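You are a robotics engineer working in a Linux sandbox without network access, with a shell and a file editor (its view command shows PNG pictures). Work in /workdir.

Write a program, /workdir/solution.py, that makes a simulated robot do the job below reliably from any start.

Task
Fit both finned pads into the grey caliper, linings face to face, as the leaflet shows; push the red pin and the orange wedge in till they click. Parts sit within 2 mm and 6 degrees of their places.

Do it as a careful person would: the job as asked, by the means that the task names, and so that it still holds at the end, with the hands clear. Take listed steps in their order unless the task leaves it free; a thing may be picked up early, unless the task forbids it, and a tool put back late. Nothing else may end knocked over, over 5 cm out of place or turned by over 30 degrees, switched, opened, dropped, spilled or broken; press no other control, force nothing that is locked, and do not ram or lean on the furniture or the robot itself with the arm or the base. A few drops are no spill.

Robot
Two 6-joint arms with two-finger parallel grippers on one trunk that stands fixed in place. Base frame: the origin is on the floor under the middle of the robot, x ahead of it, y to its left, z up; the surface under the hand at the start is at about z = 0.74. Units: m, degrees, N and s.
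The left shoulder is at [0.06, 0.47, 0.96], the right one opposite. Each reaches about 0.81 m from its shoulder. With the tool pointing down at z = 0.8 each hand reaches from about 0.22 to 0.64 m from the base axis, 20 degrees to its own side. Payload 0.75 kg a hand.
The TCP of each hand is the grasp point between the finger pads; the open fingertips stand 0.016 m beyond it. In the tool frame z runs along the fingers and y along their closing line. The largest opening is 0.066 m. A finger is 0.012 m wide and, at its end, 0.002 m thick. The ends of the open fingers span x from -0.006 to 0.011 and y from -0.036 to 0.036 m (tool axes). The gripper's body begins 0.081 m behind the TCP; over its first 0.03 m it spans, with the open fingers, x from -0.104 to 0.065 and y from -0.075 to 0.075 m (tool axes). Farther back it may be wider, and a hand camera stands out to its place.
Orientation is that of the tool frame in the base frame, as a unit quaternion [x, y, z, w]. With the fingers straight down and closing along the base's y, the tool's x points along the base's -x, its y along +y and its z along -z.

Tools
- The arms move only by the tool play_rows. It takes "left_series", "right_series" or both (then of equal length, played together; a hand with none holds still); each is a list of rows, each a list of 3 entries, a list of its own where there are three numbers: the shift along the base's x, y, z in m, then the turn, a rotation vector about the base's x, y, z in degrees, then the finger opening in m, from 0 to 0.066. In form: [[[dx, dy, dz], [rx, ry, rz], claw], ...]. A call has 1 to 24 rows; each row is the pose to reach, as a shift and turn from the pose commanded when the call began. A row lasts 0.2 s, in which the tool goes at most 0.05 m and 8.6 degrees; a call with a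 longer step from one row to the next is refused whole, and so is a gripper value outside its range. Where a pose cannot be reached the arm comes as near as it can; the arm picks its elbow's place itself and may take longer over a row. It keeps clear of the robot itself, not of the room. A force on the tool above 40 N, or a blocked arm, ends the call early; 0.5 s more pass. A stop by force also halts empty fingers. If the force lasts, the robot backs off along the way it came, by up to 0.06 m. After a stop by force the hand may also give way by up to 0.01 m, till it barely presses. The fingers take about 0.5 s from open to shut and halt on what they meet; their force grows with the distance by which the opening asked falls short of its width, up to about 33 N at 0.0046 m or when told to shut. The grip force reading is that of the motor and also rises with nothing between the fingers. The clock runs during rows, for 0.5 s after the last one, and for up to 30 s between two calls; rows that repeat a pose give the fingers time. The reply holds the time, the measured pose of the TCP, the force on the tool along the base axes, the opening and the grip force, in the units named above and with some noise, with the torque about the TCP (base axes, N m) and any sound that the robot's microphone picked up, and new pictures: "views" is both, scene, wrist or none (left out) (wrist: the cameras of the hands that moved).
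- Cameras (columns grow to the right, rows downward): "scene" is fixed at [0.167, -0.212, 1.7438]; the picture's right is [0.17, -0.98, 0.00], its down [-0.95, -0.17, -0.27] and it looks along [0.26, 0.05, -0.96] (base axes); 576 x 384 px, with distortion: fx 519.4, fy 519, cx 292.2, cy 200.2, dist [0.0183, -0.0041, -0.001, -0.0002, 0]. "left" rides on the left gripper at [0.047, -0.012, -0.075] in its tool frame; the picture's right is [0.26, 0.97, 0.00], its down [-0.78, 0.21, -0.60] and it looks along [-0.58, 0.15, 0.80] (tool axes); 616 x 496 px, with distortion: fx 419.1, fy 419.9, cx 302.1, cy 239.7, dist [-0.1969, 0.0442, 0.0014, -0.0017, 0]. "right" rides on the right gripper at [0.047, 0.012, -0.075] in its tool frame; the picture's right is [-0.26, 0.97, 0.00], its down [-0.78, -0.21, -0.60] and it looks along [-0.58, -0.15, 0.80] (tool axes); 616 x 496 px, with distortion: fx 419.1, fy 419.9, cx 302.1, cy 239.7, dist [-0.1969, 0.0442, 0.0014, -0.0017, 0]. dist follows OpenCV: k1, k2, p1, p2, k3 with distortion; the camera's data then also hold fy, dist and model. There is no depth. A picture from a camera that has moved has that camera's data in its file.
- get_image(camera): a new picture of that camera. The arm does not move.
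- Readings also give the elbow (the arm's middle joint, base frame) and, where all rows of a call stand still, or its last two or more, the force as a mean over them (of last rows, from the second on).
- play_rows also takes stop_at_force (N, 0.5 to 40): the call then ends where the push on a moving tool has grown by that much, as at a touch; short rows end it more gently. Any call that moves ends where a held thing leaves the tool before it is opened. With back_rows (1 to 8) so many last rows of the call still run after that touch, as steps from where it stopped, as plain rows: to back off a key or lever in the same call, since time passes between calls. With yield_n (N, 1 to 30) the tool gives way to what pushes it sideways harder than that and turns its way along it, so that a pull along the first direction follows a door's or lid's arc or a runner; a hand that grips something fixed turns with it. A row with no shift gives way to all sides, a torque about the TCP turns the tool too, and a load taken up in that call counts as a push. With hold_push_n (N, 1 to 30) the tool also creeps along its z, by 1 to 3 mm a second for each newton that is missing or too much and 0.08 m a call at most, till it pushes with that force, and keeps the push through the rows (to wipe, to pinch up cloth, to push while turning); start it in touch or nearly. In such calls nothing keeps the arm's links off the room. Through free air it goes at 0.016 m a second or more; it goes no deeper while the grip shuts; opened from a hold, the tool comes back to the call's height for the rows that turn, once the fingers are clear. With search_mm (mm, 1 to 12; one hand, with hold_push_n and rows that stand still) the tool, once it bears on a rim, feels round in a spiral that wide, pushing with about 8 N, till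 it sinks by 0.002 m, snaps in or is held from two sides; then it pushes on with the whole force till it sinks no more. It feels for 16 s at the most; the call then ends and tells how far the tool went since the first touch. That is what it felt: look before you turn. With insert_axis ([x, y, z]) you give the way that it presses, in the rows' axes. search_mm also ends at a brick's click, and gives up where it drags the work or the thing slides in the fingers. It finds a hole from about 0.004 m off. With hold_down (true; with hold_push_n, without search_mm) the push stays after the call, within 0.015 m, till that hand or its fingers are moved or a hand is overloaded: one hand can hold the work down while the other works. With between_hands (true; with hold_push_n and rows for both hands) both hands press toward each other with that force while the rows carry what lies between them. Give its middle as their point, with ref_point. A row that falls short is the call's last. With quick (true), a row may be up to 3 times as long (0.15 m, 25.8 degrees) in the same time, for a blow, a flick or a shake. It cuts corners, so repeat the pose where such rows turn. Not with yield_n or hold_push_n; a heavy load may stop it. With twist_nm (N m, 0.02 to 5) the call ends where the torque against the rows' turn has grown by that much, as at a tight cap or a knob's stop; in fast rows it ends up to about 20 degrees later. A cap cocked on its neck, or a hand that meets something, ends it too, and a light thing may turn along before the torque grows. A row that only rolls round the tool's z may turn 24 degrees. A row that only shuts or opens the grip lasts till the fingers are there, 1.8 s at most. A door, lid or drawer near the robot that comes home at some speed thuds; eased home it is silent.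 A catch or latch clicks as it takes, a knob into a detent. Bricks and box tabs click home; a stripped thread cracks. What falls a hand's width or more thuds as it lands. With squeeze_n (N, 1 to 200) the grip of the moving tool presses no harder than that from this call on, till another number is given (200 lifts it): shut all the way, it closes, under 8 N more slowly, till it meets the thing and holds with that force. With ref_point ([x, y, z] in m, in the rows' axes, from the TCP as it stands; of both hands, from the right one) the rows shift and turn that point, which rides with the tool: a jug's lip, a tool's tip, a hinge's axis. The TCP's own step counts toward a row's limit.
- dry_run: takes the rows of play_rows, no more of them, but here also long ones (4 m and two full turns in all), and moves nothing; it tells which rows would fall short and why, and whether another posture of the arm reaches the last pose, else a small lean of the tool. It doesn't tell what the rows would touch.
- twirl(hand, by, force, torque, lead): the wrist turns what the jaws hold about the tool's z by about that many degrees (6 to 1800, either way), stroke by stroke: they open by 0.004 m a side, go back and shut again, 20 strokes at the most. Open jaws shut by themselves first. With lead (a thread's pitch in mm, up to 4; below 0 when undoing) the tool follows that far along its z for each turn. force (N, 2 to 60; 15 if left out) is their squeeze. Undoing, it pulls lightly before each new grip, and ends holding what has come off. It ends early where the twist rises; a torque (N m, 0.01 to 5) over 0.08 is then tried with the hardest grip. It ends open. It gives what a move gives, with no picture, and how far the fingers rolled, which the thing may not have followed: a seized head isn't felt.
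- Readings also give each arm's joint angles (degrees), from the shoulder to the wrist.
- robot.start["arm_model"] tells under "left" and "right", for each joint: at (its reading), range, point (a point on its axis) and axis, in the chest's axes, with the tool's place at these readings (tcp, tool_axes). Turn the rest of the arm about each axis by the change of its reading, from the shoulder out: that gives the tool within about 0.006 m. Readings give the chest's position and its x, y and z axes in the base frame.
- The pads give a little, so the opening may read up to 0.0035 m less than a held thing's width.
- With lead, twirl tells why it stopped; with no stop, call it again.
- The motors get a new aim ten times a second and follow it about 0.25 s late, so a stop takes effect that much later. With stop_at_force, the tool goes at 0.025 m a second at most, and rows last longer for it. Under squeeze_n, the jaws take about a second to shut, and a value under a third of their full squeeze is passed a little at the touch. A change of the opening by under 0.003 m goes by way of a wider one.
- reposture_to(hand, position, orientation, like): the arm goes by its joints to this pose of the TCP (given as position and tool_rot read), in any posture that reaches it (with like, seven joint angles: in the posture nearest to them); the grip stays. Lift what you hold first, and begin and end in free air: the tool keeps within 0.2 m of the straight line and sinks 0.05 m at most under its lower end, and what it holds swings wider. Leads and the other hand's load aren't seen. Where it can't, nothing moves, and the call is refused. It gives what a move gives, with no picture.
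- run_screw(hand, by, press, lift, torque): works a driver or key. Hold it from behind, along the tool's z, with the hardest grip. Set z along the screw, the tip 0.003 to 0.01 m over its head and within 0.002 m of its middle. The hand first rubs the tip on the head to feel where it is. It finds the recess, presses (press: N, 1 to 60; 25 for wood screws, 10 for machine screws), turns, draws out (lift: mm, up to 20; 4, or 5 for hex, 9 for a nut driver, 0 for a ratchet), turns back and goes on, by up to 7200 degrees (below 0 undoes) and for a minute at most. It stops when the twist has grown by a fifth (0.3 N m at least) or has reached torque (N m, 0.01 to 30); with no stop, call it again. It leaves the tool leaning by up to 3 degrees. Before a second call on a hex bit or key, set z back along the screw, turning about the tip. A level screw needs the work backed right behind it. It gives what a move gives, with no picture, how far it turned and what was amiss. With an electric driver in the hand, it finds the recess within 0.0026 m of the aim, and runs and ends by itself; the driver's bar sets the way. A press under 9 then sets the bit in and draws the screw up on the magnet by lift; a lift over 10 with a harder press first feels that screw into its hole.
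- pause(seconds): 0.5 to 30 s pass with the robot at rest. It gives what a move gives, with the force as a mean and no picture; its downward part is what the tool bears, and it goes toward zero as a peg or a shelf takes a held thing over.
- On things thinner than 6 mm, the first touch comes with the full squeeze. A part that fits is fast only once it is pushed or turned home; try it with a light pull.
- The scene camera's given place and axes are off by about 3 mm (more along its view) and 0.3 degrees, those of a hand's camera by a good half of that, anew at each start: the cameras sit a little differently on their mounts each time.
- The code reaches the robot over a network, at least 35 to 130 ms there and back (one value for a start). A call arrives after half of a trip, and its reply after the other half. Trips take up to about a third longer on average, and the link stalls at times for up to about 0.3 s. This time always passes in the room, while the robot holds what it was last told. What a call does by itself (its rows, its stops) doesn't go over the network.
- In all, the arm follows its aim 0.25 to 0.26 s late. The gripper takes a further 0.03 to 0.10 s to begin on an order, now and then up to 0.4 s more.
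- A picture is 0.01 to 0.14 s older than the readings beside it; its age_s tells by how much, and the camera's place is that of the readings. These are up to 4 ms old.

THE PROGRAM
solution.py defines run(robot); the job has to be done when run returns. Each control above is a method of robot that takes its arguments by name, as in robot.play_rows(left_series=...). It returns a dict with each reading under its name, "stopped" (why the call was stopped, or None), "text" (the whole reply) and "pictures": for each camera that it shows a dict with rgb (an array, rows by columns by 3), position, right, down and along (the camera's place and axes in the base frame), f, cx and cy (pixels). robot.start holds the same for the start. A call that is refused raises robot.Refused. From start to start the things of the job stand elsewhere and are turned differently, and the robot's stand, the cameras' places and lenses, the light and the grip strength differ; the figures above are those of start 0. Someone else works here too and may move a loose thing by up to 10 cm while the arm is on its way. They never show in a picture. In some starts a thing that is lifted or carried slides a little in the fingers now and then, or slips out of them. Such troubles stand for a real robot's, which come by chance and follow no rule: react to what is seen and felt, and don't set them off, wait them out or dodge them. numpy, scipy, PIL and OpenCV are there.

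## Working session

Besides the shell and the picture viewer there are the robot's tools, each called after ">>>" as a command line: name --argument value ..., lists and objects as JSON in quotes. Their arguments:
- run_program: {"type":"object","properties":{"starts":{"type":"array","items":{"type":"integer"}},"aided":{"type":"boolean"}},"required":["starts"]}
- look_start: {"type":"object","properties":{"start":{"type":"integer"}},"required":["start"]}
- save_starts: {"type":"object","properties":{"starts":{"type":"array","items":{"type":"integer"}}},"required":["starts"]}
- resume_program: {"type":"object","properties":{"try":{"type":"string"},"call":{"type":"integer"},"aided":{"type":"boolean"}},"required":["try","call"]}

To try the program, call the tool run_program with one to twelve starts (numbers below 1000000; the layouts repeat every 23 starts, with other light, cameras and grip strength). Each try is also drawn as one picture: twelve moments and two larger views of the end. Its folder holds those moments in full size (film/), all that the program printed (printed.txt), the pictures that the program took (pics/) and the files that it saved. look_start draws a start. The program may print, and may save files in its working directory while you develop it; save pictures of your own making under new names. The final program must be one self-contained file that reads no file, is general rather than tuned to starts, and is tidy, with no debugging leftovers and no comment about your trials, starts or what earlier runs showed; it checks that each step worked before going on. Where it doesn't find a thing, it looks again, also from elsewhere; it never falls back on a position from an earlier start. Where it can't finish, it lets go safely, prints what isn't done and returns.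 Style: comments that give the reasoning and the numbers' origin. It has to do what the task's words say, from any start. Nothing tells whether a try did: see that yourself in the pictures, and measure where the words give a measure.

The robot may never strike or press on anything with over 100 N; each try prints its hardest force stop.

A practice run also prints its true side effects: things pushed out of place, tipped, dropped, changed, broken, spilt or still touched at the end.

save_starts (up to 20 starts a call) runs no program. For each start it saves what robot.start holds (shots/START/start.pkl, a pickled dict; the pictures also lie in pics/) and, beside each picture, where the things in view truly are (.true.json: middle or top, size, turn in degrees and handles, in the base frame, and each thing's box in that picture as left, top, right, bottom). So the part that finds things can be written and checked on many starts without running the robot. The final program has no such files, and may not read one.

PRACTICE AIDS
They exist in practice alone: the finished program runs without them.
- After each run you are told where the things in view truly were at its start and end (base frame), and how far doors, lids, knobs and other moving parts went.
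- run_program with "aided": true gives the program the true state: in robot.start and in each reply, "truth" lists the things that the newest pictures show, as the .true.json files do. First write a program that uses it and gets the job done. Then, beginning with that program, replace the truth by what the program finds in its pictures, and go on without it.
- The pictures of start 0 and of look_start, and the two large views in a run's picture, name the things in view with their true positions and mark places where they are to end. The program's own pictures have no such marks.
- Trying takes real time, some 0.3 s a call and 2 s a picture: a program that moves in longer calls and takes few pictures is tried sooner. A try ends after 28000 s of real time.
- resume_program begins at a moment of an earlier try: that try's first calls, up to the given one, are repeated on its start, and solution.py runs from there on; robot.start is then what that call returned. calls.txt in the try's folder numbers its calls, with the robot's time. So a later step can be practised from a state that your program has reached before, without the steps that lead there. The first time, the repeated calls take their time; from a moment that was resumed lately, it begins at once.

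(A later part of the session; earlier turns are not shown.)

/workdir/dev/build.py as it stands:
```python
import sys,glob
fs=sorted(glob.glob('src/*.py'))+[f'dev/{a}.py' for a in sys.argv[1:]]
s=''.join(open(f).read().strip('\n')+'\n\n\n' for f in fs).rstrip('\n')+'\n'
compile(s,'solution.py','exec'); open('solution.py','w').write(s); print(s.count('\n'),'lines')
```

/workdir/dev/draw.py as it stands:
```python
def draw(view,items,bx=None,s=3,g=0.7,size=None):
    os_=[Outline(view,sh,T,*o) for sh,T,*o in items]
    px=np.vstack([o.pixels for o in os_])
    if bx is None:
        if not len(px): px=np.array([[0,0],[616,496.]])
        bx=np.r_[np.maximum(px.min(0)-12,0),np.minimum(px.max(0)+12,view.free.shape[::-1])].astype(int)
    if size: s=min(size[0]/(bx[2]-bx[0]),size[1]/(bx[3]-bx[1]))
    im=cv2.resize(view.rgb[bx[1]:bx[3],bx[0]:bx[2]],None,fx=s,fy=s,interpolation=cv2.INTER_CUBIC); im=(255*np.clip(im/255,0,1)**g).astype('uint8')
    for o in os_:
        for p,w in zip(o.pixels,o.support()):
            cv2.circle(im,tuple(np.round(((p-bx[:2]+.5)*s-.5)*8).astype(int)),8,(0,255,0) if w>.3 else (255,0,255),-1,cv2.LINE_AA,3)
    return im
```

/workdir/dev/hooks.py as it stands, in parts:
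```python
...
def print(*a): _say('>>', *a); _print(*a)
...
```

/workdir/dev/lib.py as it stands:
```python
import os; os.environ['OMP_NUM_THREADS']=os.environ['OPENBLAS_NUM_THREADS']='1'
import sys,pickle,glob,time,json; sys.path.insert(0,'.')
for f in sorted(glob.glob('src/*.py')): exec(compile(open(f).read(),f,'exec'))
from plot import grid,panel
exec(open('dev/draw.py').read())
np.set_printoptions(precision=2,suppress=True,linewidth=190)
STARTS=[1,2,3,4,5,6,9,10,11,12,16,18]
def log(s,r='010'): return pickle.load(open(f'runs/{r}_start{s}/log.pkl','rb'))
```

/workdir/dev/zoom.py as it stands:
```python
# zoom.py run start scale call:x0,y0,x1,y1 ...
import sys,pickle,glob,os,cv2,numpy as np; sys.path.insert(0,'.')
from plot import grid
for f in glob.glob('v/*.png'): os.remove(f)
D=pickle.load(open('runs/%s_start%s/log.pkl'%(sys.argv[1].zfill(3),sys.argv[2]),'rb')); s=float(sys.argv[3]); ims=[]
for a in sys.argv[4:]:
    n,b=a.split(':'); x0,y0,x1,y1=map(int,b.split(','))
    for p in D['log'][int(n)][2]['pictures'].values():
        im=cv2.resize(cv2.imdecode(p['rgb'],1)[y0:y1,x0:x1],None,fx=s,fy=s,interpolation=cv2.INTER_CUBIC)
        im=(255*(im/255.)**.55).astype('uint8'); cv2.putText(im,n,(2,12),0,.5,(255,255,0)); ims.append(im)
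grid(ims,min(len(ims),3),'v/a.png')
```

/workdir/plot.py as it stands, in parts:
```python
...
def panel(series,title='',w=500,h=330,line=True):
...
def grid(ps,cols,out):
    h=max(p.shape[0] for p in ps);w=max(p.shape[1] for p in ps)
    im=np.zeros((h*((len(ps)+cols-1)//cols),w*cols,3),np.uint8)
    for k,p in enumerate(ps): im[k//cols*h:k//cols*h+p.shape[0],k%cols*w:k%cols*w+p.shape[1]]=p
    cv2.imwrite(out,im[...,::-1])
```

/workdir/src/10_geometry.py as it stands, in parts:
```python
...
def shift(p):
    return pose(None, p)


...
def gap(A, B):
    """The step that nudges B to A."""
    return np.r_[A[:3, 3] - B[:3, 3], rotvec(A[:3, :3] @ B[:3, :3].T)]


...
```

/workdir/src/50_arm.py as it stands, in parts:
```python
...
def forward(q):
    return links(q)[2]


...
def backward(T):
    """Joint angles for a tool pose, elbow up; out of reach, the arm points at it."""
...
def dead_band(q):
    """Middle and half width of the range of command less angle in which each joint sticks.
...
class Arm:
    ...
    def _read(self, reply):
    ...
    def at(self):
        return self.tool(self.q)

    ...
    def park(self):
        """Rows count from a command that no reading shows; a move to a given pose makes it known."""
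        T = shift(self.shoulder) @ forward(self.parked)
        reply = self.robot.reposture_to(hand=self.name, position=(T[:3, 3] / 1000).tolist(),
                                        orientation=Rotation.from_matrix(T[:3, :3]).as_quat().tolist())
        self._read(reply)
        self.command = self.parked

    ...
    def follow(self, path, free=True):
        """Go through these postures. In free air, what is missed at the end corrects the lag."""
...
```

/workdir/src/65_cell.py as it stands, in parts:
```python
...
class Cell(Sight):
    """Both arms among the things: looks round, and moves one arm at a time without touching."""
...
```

View /workdir/v/a.png

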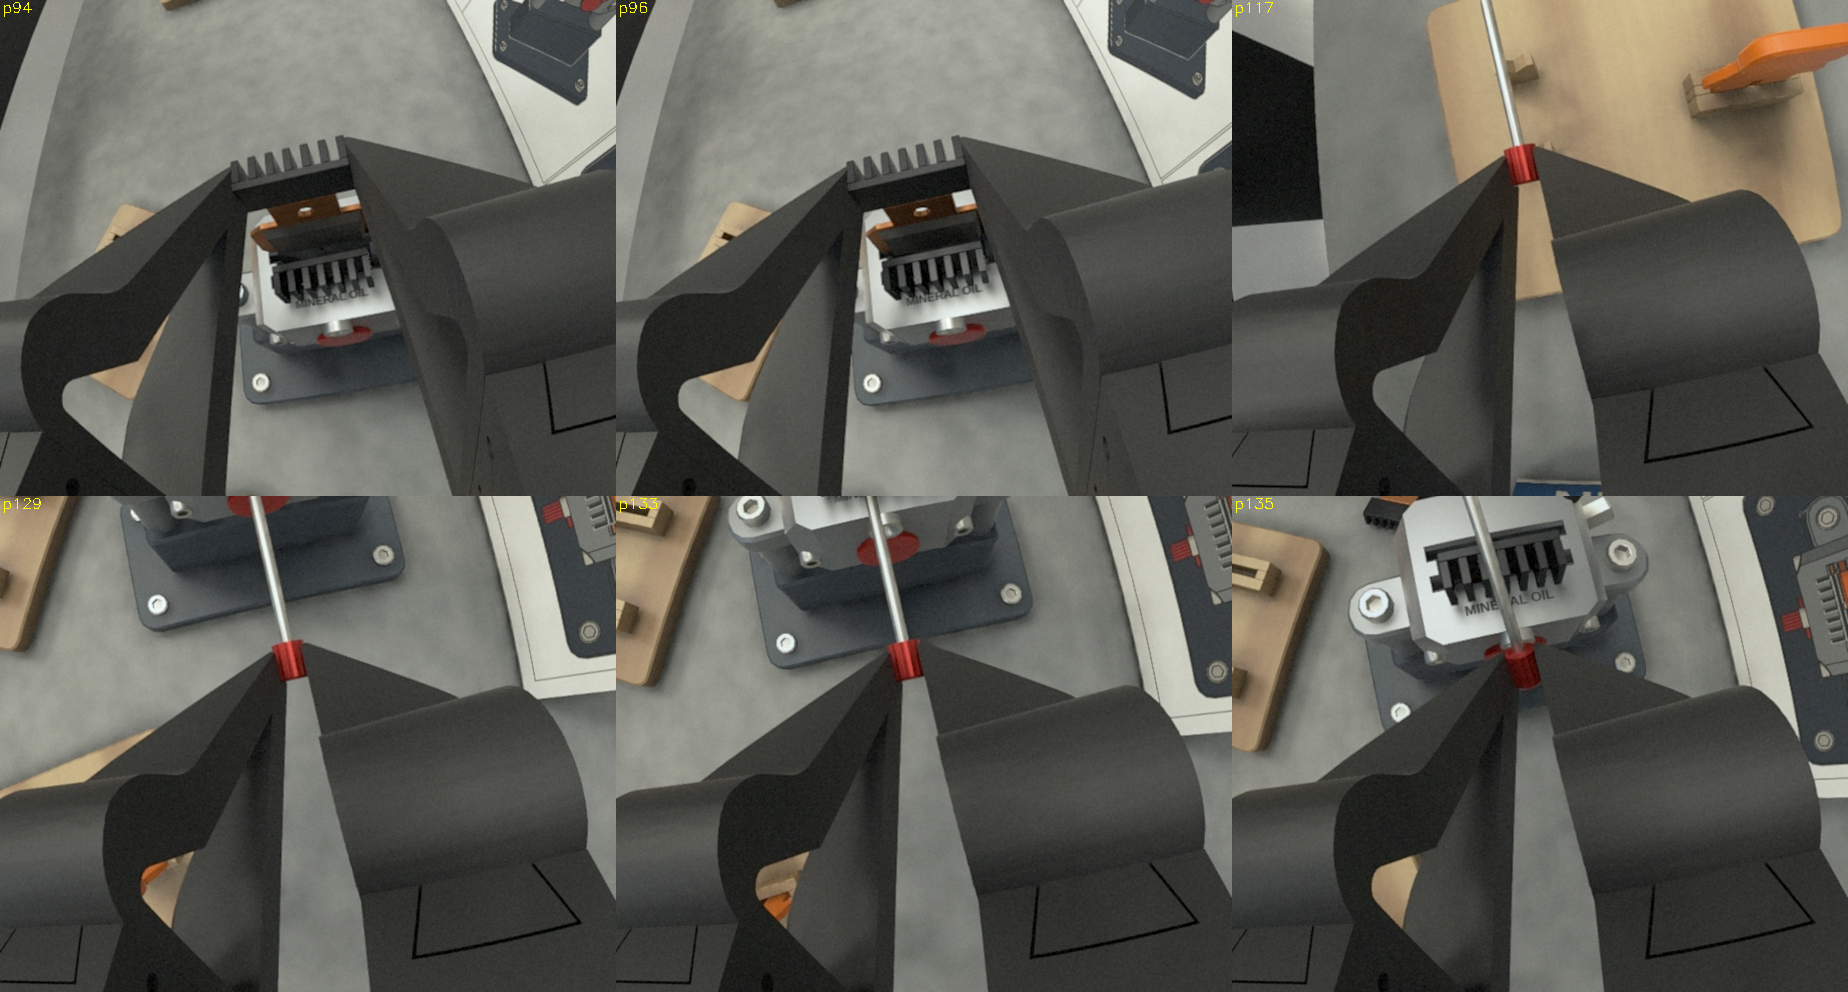

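```bash
cd /workdir && python3 dev/zoom.py 15 1 3.6 84:225,180,400,330 94:225,180,400,330 96:225,180,400,330 98:225,180,400,330 58:200,180,375,330 60:200,180,375,330
```

```text
(no output)
```

View /workdir/v/a.png

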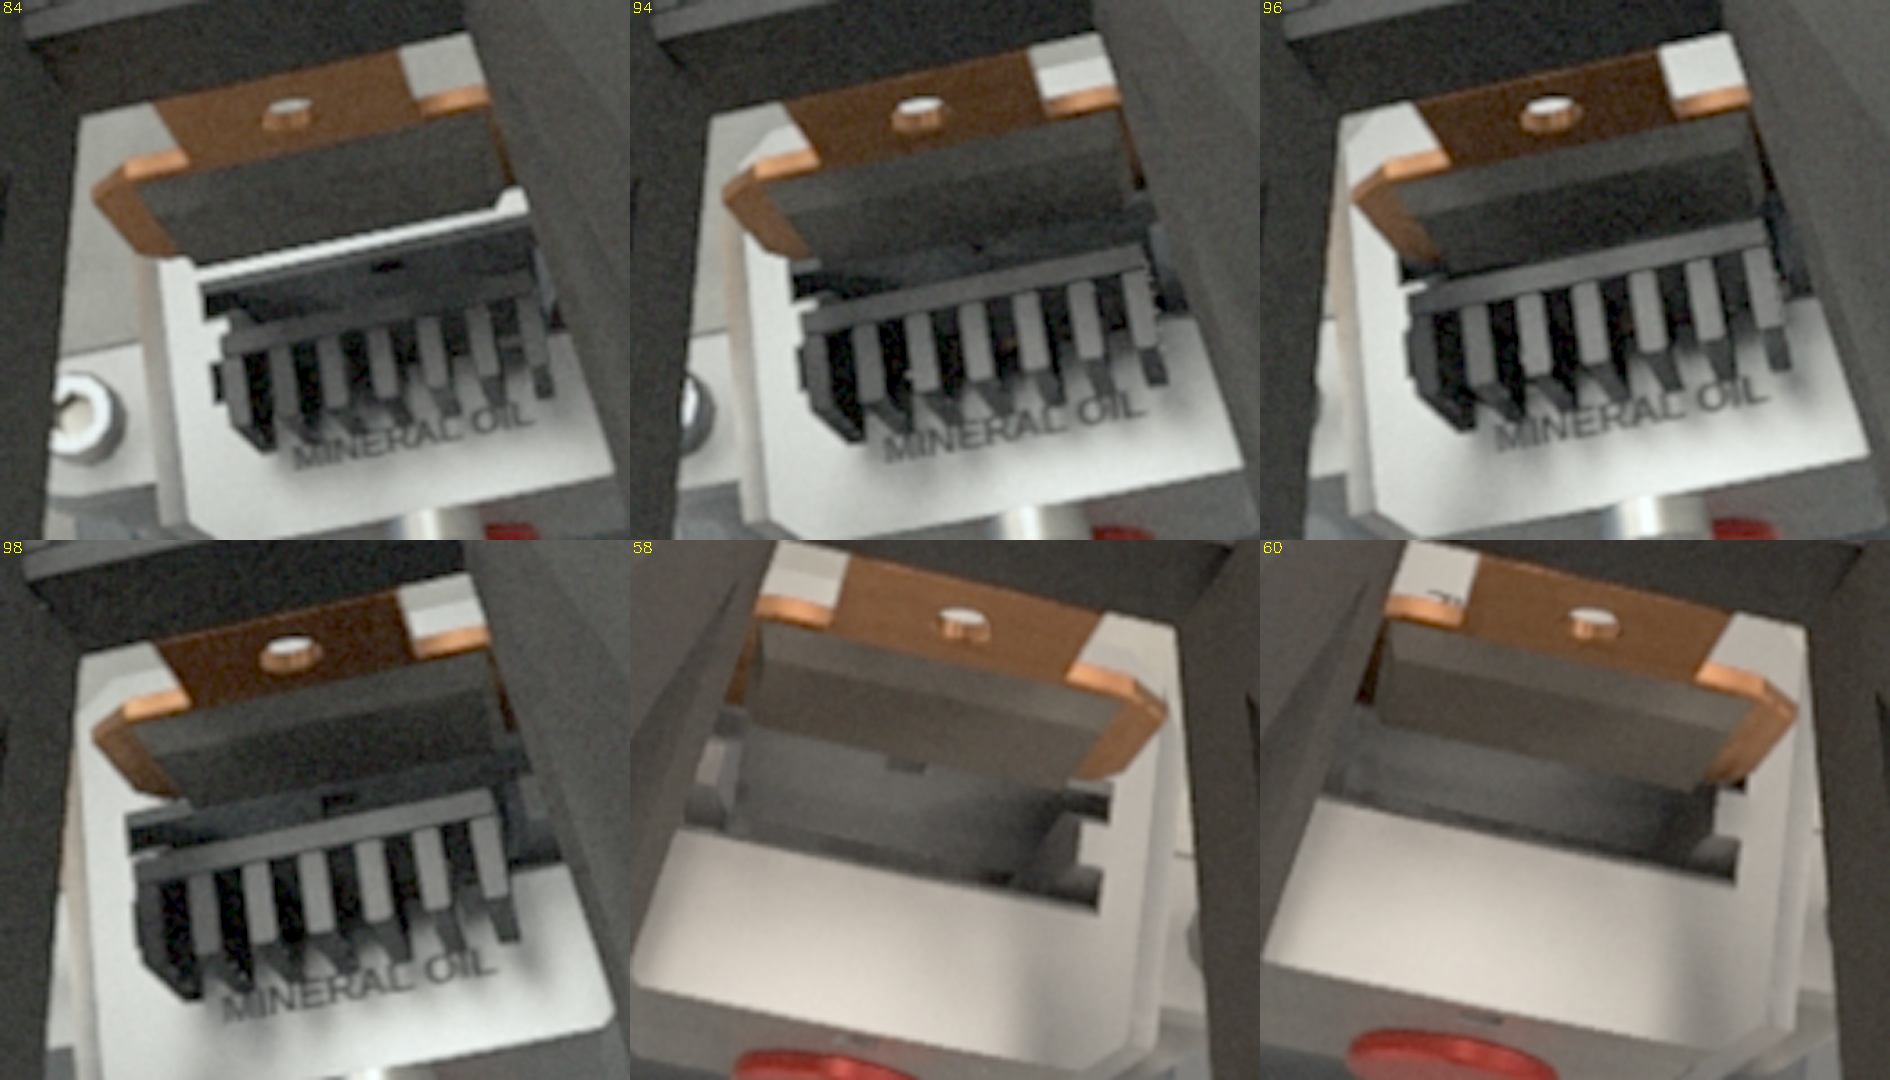

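```bash
cd /workdir && cat > dev/moves.py <<'E'
from lib import *
D=pickle.load(open('runs/%s_start%s/log.pkl'%(sys.argv[1].zfill(3),sys.argv[2]),'rb'))
a,b=(int(sys.argv[3]),int(sys.argv[4])) if len(sys.argv)>3 else (0,9999)
for m in D['moves']:
    if a<=m['n']<=b: print(m['n'],m['arm'][0],'step',(m['goal']-m['q0']).round(1),'miss',m['goal']-m['q'],'c-q',(m['cmd']-m['q'])[:3],gap(forward(m['q']),forward(m['goal']))[:3].round(1))
E
python3 dev/moves.py 15 1 37 46; python3 dev/moves.py 15 1 83 100;  python3 dev/moves.py 13 1 116 124
```

```text
37 l step [-0.   5.4 -4.3  0.4  1.4 -0.5] miss [ 0.03  0.3  -0.48 -0.2   0.68  0.07] c-q [ 0.01 -0.25 -0.79] [0.1 0.  1. ]
39 l step [ 0.1  2.3 -1.4  0.2 -0.3 -0.2] miss [-0.06  0.29 -0.33  0.14  0.34 -0.02] c-q [ 0.04 -0.15 -0.83] [-0.   0.2  1.2]
40 l step [-0.1  0.3 -0.3  0.1  0.3 -0. ] miss [-0.01  0.11  0.06 -0.03 -0.11 -0.11] c-q [-0.16 -0.22 -0.58] [ 0.5 -0.1  1.1]
41 l step [-0.   0.1  0.1 -0.  -0.1 -0.1] miss [ 0.1   0.04 -0.31 -0.25  0.25  0.16] c-q [-0.05 -0.24  0.02] [-1.2  0.2 -0.9]
42 l step [ 0.1  0.  -0.3 -0.3  0.2  0.2] miss [ 0.05 -0.05  0.02  0.25  0.25 -0.3 ] c-q [ 0.14 -0.32 -0.62] [ 0.2 -1.3 -0.2]
43 l step [ 0.1 -0.1  0.   0.3  0.3 -0.3] miss [-0.02  0.05 -0.31  0.35  0.27 -0.23] c-q [ 0.09 -2.57 -0.1 ] [-1.2  0.1 -0.8]
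44 l step [-0.   0.1 -0.3  0.3  0.3 -0.2] miss [-0.01  0.03 -0.03 -0.12  0.18  0.09] c-q [-0.12 -0.25 -0.69] [ 0.6 -0.   0.3]
46 l step [ 0.  -3.1 -0.1 -0.4  3.2  0.5] miss [ 0.01 -0.02  0.1  -0.47 -0.    0.5 ] c-q [ 0.1  -2.62 -0.58] [1.  0.5 0.4]
83 r step [-22.2 -10.4  15.8  86.8 -26.2  14.5] miss [-0.04 -0.06 -0.44 -0.13  0.21  0.39] c-q [-0.14 -0.49 -0.26] [-0.9 -0.9 -3.5]
85 r step [-0.1  1.5 -0.2  2.  -0.3 -2.6] miss [-0.09  0.12  0.06 -0.02  0.14  0.03] c-q [-0.21 -0.35 -1.05] [-0.1  0.9  1.8]
86 r step [-0.1  0.1  0.1 -0.   0.1  0. ] miss [-0.07 -0.16  0.09  0.28 -0.24 -0.59] c-q [-0.23 -0.58  0.01] [-1.5  0.3 -1.7]
87 r step [-0.1 -0.2  0.1  0.3 -0.2 -0.6] miss [-0.04  0.23 -0.05  0.12 -0.11 -0.56] c-q [-0.23 -2.81 -0.1 ] [-0.7  0.3  2.1]
88 r step [-0.   0.2 -0.1  0.1 -0.1 -0.6] miss [-0.01 -0.07  0.39 -0.02 -0.02 -0.29] c-q [-0.21 -0.53 -0.69] [0.9 1.1 1.9]
89 r step [-0.  -0.1  0.4 -0.  -0.  -0.3] miss [ 0.01 -0.05  0.14 -0.31 -0.03  0.33] c-q [ 0.   -3.01  0.11] [0.4 0.6 0.9]
90 r step [ 0.  -0.1  0.1 -0.3 -0.   0.3] miss [-0.    0.04  0.04  0.32 -0.06 -0.56] c-q [ 0.17 -2.94  0.07] [-0.1 -0.1  0.2]
92 r step [-0.3  0.4  0.1  2.   0.7 -2.3] miss [ 0.05  0.05 -0.46 -0.14 -0.22  0.11] c-q [-0.16 -0.44 -0.42] [-1.5 -1.4 -2.2]
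93 r step [ 0.1  0.1 -0.5 -0.1 -0.2  0.1] miss [ 0.03 -0.11  0.28  0.16 -0.2  -0.38] c-q [ 0.21 -0.58 -0.67] [0.2 0.4 0.4]
95 r step [ 0.   0.7  0.4  1.  -0.5 -1.6] miss [-0.07  0.16  0.   -0.27  0.15  0.09] c-q [ 0.11 -0.35 -0.11] [0.1 0.9 2.3]
97 r step [-0.3  1.2  0.4  3.   0.4 -3.6] miss [-0.01  0.7   0.2  -0.78 -0.05  0.14] c-q [-0.2   0.19  0.09] [ 1.5  2.3 10.9]
99 r step [ 0.3  1.  -0.1 -2.4 -0.9  1.4] miss [ 0.06  0.92  0.49 -1.35 -0.25  0.18] c-q [ 0.25  0.41 -0.35] [ 2.8  3.6 16.6]
116 r step [-0.  -0.   0.   0.1  0.2 -0.2] miss [-0.   -0.03 -0.02 -0.27  0.13  0.15] c-q [-0.01 -1.75  0.07] [ 0.6  0.1 -0. ]
117 r step [-0.  -0.  -0.  -0.3  0.1  0.1] miss [-0.03  0.16 -0.21  0.13 -0.17  0.05] c-q [-0.04 -2.8  -0.83] [-1.3 -0.2  0.4]
119 r step [ 0.   1.  -0.4  0.4 -0.4 -0.6] miss [-0.01  0.05  0.14  0.2   0.05 -0.31] c-q [ 0.11 -0.43 -0.63] [0.4 0.3 1.1]
121 r step [-0.1  1.1  0.4  2.6  0.4 -3.1] miss [ 0.03  0.64  0.28  0.62 -0.12 -0.89] c-q [-0.12  0.16  0.31] [0.9 0.9 8.1]
123 r step [-0.   2.2  0.5  4.3  0.3 -5.3] miss [-0.03  0.17  0.22  0.82 -0.08 -1.  ] c-q [-0.18 -0.31  0.25] [-0.6  0.5  1.8]
```

```bash
cd /workdir
cat > dev/x3.py <<'E'
def run(robot):
    import pickle
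    c=Cell(robot); rng=np.random.default_rng(0); out=[]
    for a in sorted(c.arms, key=lambda arm: -arm.side * arm.at[1, 3]): a.park()
    a=c.arms[0]; q0=np.array([20,40,71,90,41,70.]); a.follow([q0])
    def rep(cmd):
        T=shift(a.shoulder)@forward(cmd)
        r=robot.reposture_to(hand=a.name,position=(T[:3,3]/1000).tolist(),orientation=Rotation.from_matrix(T[:3,:3]).as_quat().tolist())
        a._read(r); a.command=cmd; return r
    def rec(mode,goal,cmds,way):
        b=a.q
        for cmd in cmds: r=rep(cmd)
        out.append(dict(mode=mode,goal=goal,q0=b,q=a.q,cmd=cmds[-1],way=way,t=r['t']))
    E={1:[],-1:[]}
    for k in range(10):
        s=(-1)**k; g=q0+dead_band(q0)[0]+a.lag[0]+s*(dead_band(q0)[1]+0.8)
        rec('edge',g,[g],s); E[s].append(a.command-a.q)
    hi,lo=np.mean(E[1],0),np.mean(E[-1],0); mid,half=(hi+lo)/2,(hi-lo)/2; print(mid,half,dead_band(q0),np.std(E[1],0),np.std(E[-1],0),out[-1]['t']-out[-2]['t'])
    for mode,size in (('jump',.8),('big',4)):
        for k in range(16):
            T=shift(rng.normal(size=3)*size)@forward(q0); g=backward(T); way=np.sign(g-a.q); q=a.q
            rec(mode,g,[g+mid+way*half],way)
            if k%2: rec('rest',a.q,[a.q+mid],0)
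    pickle.dump(out,open('x3.pkl','wb'))
    for mode in ('jump','big','rest'):
        M=np.array([np.r_[gap(forward(o['goal']),forward(o['q'])),o['goal']-o['q']] for o in out if o['mode']==mode]); print(mode,'mean',M.mean(0)[:3],'sd',M.std(0))
    print(out[-1]['t']-out[-2]['t'])
    d=robot.get_image(camera='right'); print(list(d), d['text'][:300])
E
python3 dev/build.py x3 hooks
```

```text
1421 lines
```

>>> run_program --starts '[1]' --aided true

```text
start 1: the program crashed; ended at 58 s after 62 calls; force stops 0; side effects: none; picture: runs/016_start1/film.png
truly, at the start (base frame, m): finned pad middle [0.497, 0.204, 0.743], turned 157.0 degrees; finned pad middle [0.359, 0.049, 0.743], turned 180.0 degrees; pad pin middle [0.293, -0.063, 0.766], turned 22.0 degrees; transport wedge middle [0.363, -0.058, 0.779], turned -82.0 degrees; pad board middle [0.313, 0.12, 0.752], turned -120.0 degrees; pin board middle [0.328, -0.062, 0.754], turned -82.0 degrees; chain box middle [0.325, -0.23, 0.754], turned -2.0 degrees; address label middle [0.49, -0.29, 0.815], turned -90.0 degrees; cleat box middle [0.31, -0.31, 0.753], turned 3.0 degrees; label feeder middle [0.516, -0.29, 0.777], turned -90.0 degrees; sealant bottle middle [0.285, -0.385, 0.777], turned -90.0 degrees; rim tape roll middle [0.37, -0.385, 0.753], turned -90.0 degrees; brake leaflet middle [0.662, 0.183, 0.873], turned -91.0 degrees; bar end stopper middle [0.35, 0.442, 0.768], turned -90.0 degrees
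truly, at the end (base frame, m): finned pad middle [0.497, 0.204, 0.743], turned 157.0 degrees; finned pad middle [0.359, 0.049, 0.743], turned 180.0 degrees; pad pin middle [0.293, -0.063, 0.766], turned 22.0 degrees; transport wedge middle [0.363, -0.058, 0.779], turned -82.0 degrees; bar end stopper middle [0.35, 0.442, 0.768], turned -90.0 degrees; address label middle [0.49, -0.29, 0.815], turned -90.0 degrees; label feeder middle [0.516, -0.29, 0.777], turned -90.0 degrees; lock collar middle [0.35, 0.504, 0.772], turned 2.0 degrees; brake leaflet middle [0.662, 0.183, 0.873], turned -91.0 degrees; pad board middle [0.313, 0.12, 0.752], turned -120.0 degrees; right grip rest middle [0.35, 0.56, 0.756], turned -90.0 degrees; flanged grip middle [0.35, 0.597, 0.772], turned -3.0 degrees; pin board middle [0.328, -0.062, 0.754], turned -82.0 degrees; chain box middle [0.325, -0.23, 0.754], turned -2.0 degrees; rim tape roll middle [0.37, -0.385, 0.753], turned -90.0 degrees; cleat box middle [0.31, -0.31, 0.753], turned 3.0 degrees
truly, parts that move: shipping carton left bottom flap turns from 90 (shut) to 0 (open) degrees: 0 at the start, 0 to 0 on the way, 0 at the end; shipping carton left wall turns from 90 (shut) to 0 (open) degrees: 2 at the start, 2 to 2 on the way, 2 at the end
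[ 0.01 -1.63 -0.45  0.17  0.06  0.13] [0.15 1.25 0.44 0.17 0.26 0.25] (array([ 0.  , -0.99, -0.3 ,  0.35,  0.08,  0.  ]), array([0.12, 1.28, 0.36, 0.11, 0.16, 0.15])) [0.03 0.08 0.05 0.14 0.11 0.29] [0.02 0.06 0.1  0.11 0.08 0.21] 0.8000000000000007
jump mean [-0.33  0.09  0.28] sd [0.5  0.43 0.57 0.12 0.17 0.09 0.05 0.08 0.19 0.19 0.08 0.21]
big mean [-0.25 -0.04  0.18] sd [0.54 0.56 0.97 0.13 0.2  0.13 0.07 0.08 0.24 0.28 0.16 0.31]
rest mean [ 0.1  -0.04 -0.24] sd [0.41 0.22 0.61 0.1  0.11 0.03 0.03 0.1  0.16 0.19 0.04 0.18]
0.8000000000000043
Traceback (most recent call last):
  File "solution.py", line 1414, in run
    try: _run(r)
         ~~~~^^^
  File "solution.py", line 1351, in run
    d=robot.get_image(camera='right'); print(list(d), d['text'][:300])
  File "solution.py", line 1365, in f
    if extra: _say('!!', extra)
              ~~~~^^^^^^^^^^^^^
  File "solution.py", line 1371, in _say
    _TR.append('[%d %.0fs] ' % (_R[0].n, _R[0].last['t']) + ' '.join(map(str, a)))
                                         ~~~~~~~~~~^^^^^
KeyError: 't'

During handling of the above exception, another exception occurred:

Traceback (most recent call last):
  File "solution.py", line 1416, in run
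    _say('end; cpu %.0fs' % (_time.process_time() - t0))
    ~~~~^^^^^^^^^^^^^^^^^^^^^^^^^^^^^^^^^^^^^^^^^^^^^^^^
  File "solution.py", line 1371, in _say
    _TR.append('[%d %.0fs] ' % (_R[0].n, _R[0].last['t']) + ' '.join(map(str, a)))
                                         ~~~~~~~~~~^^^^^
KeyError: 't'
```

```bash
cd /workdir && cat > dev/lagfit.py <<'E'
from lib import *
for f in glob.glob('v/*.png'): os.remove(f)
ps=[]
for r in sys.argv[1:]:
    D=pickle.load(open(f'runs/{r}/log.pkl','rb'))
    for arm in ('left','right'):
        M=[m for m in D['moves'] if m['arm']==arm]
        for j in (0,1,2,3,4):
            S=[]
            for sg in (1,-1):
                P=np.array([(k,(m['cmd']-m['q']-dead_band(m['q'])[0]-sg*dead_band(m['q'])[1])[j]) for k,m in enumerate(M) if sg*(m['q']-m['q0'])[j]>.08 and sg*(m['goal']-m['q0'])[j]>0 and abs((m['cmd']-m['q']-dead_band(m['q'])[0]-sg*dead_band(m['q'])[1])[j])<1.5]); S.append(P.T)
            ps.append(panel(S,'%s %s j%d'%(r,arm,j),w=380,h=240,line=True))
grid(ps,5,'v/a.png')
E
python3 dev/lagfit.py 013_start1 015_start1
```

```text
(no output)
```

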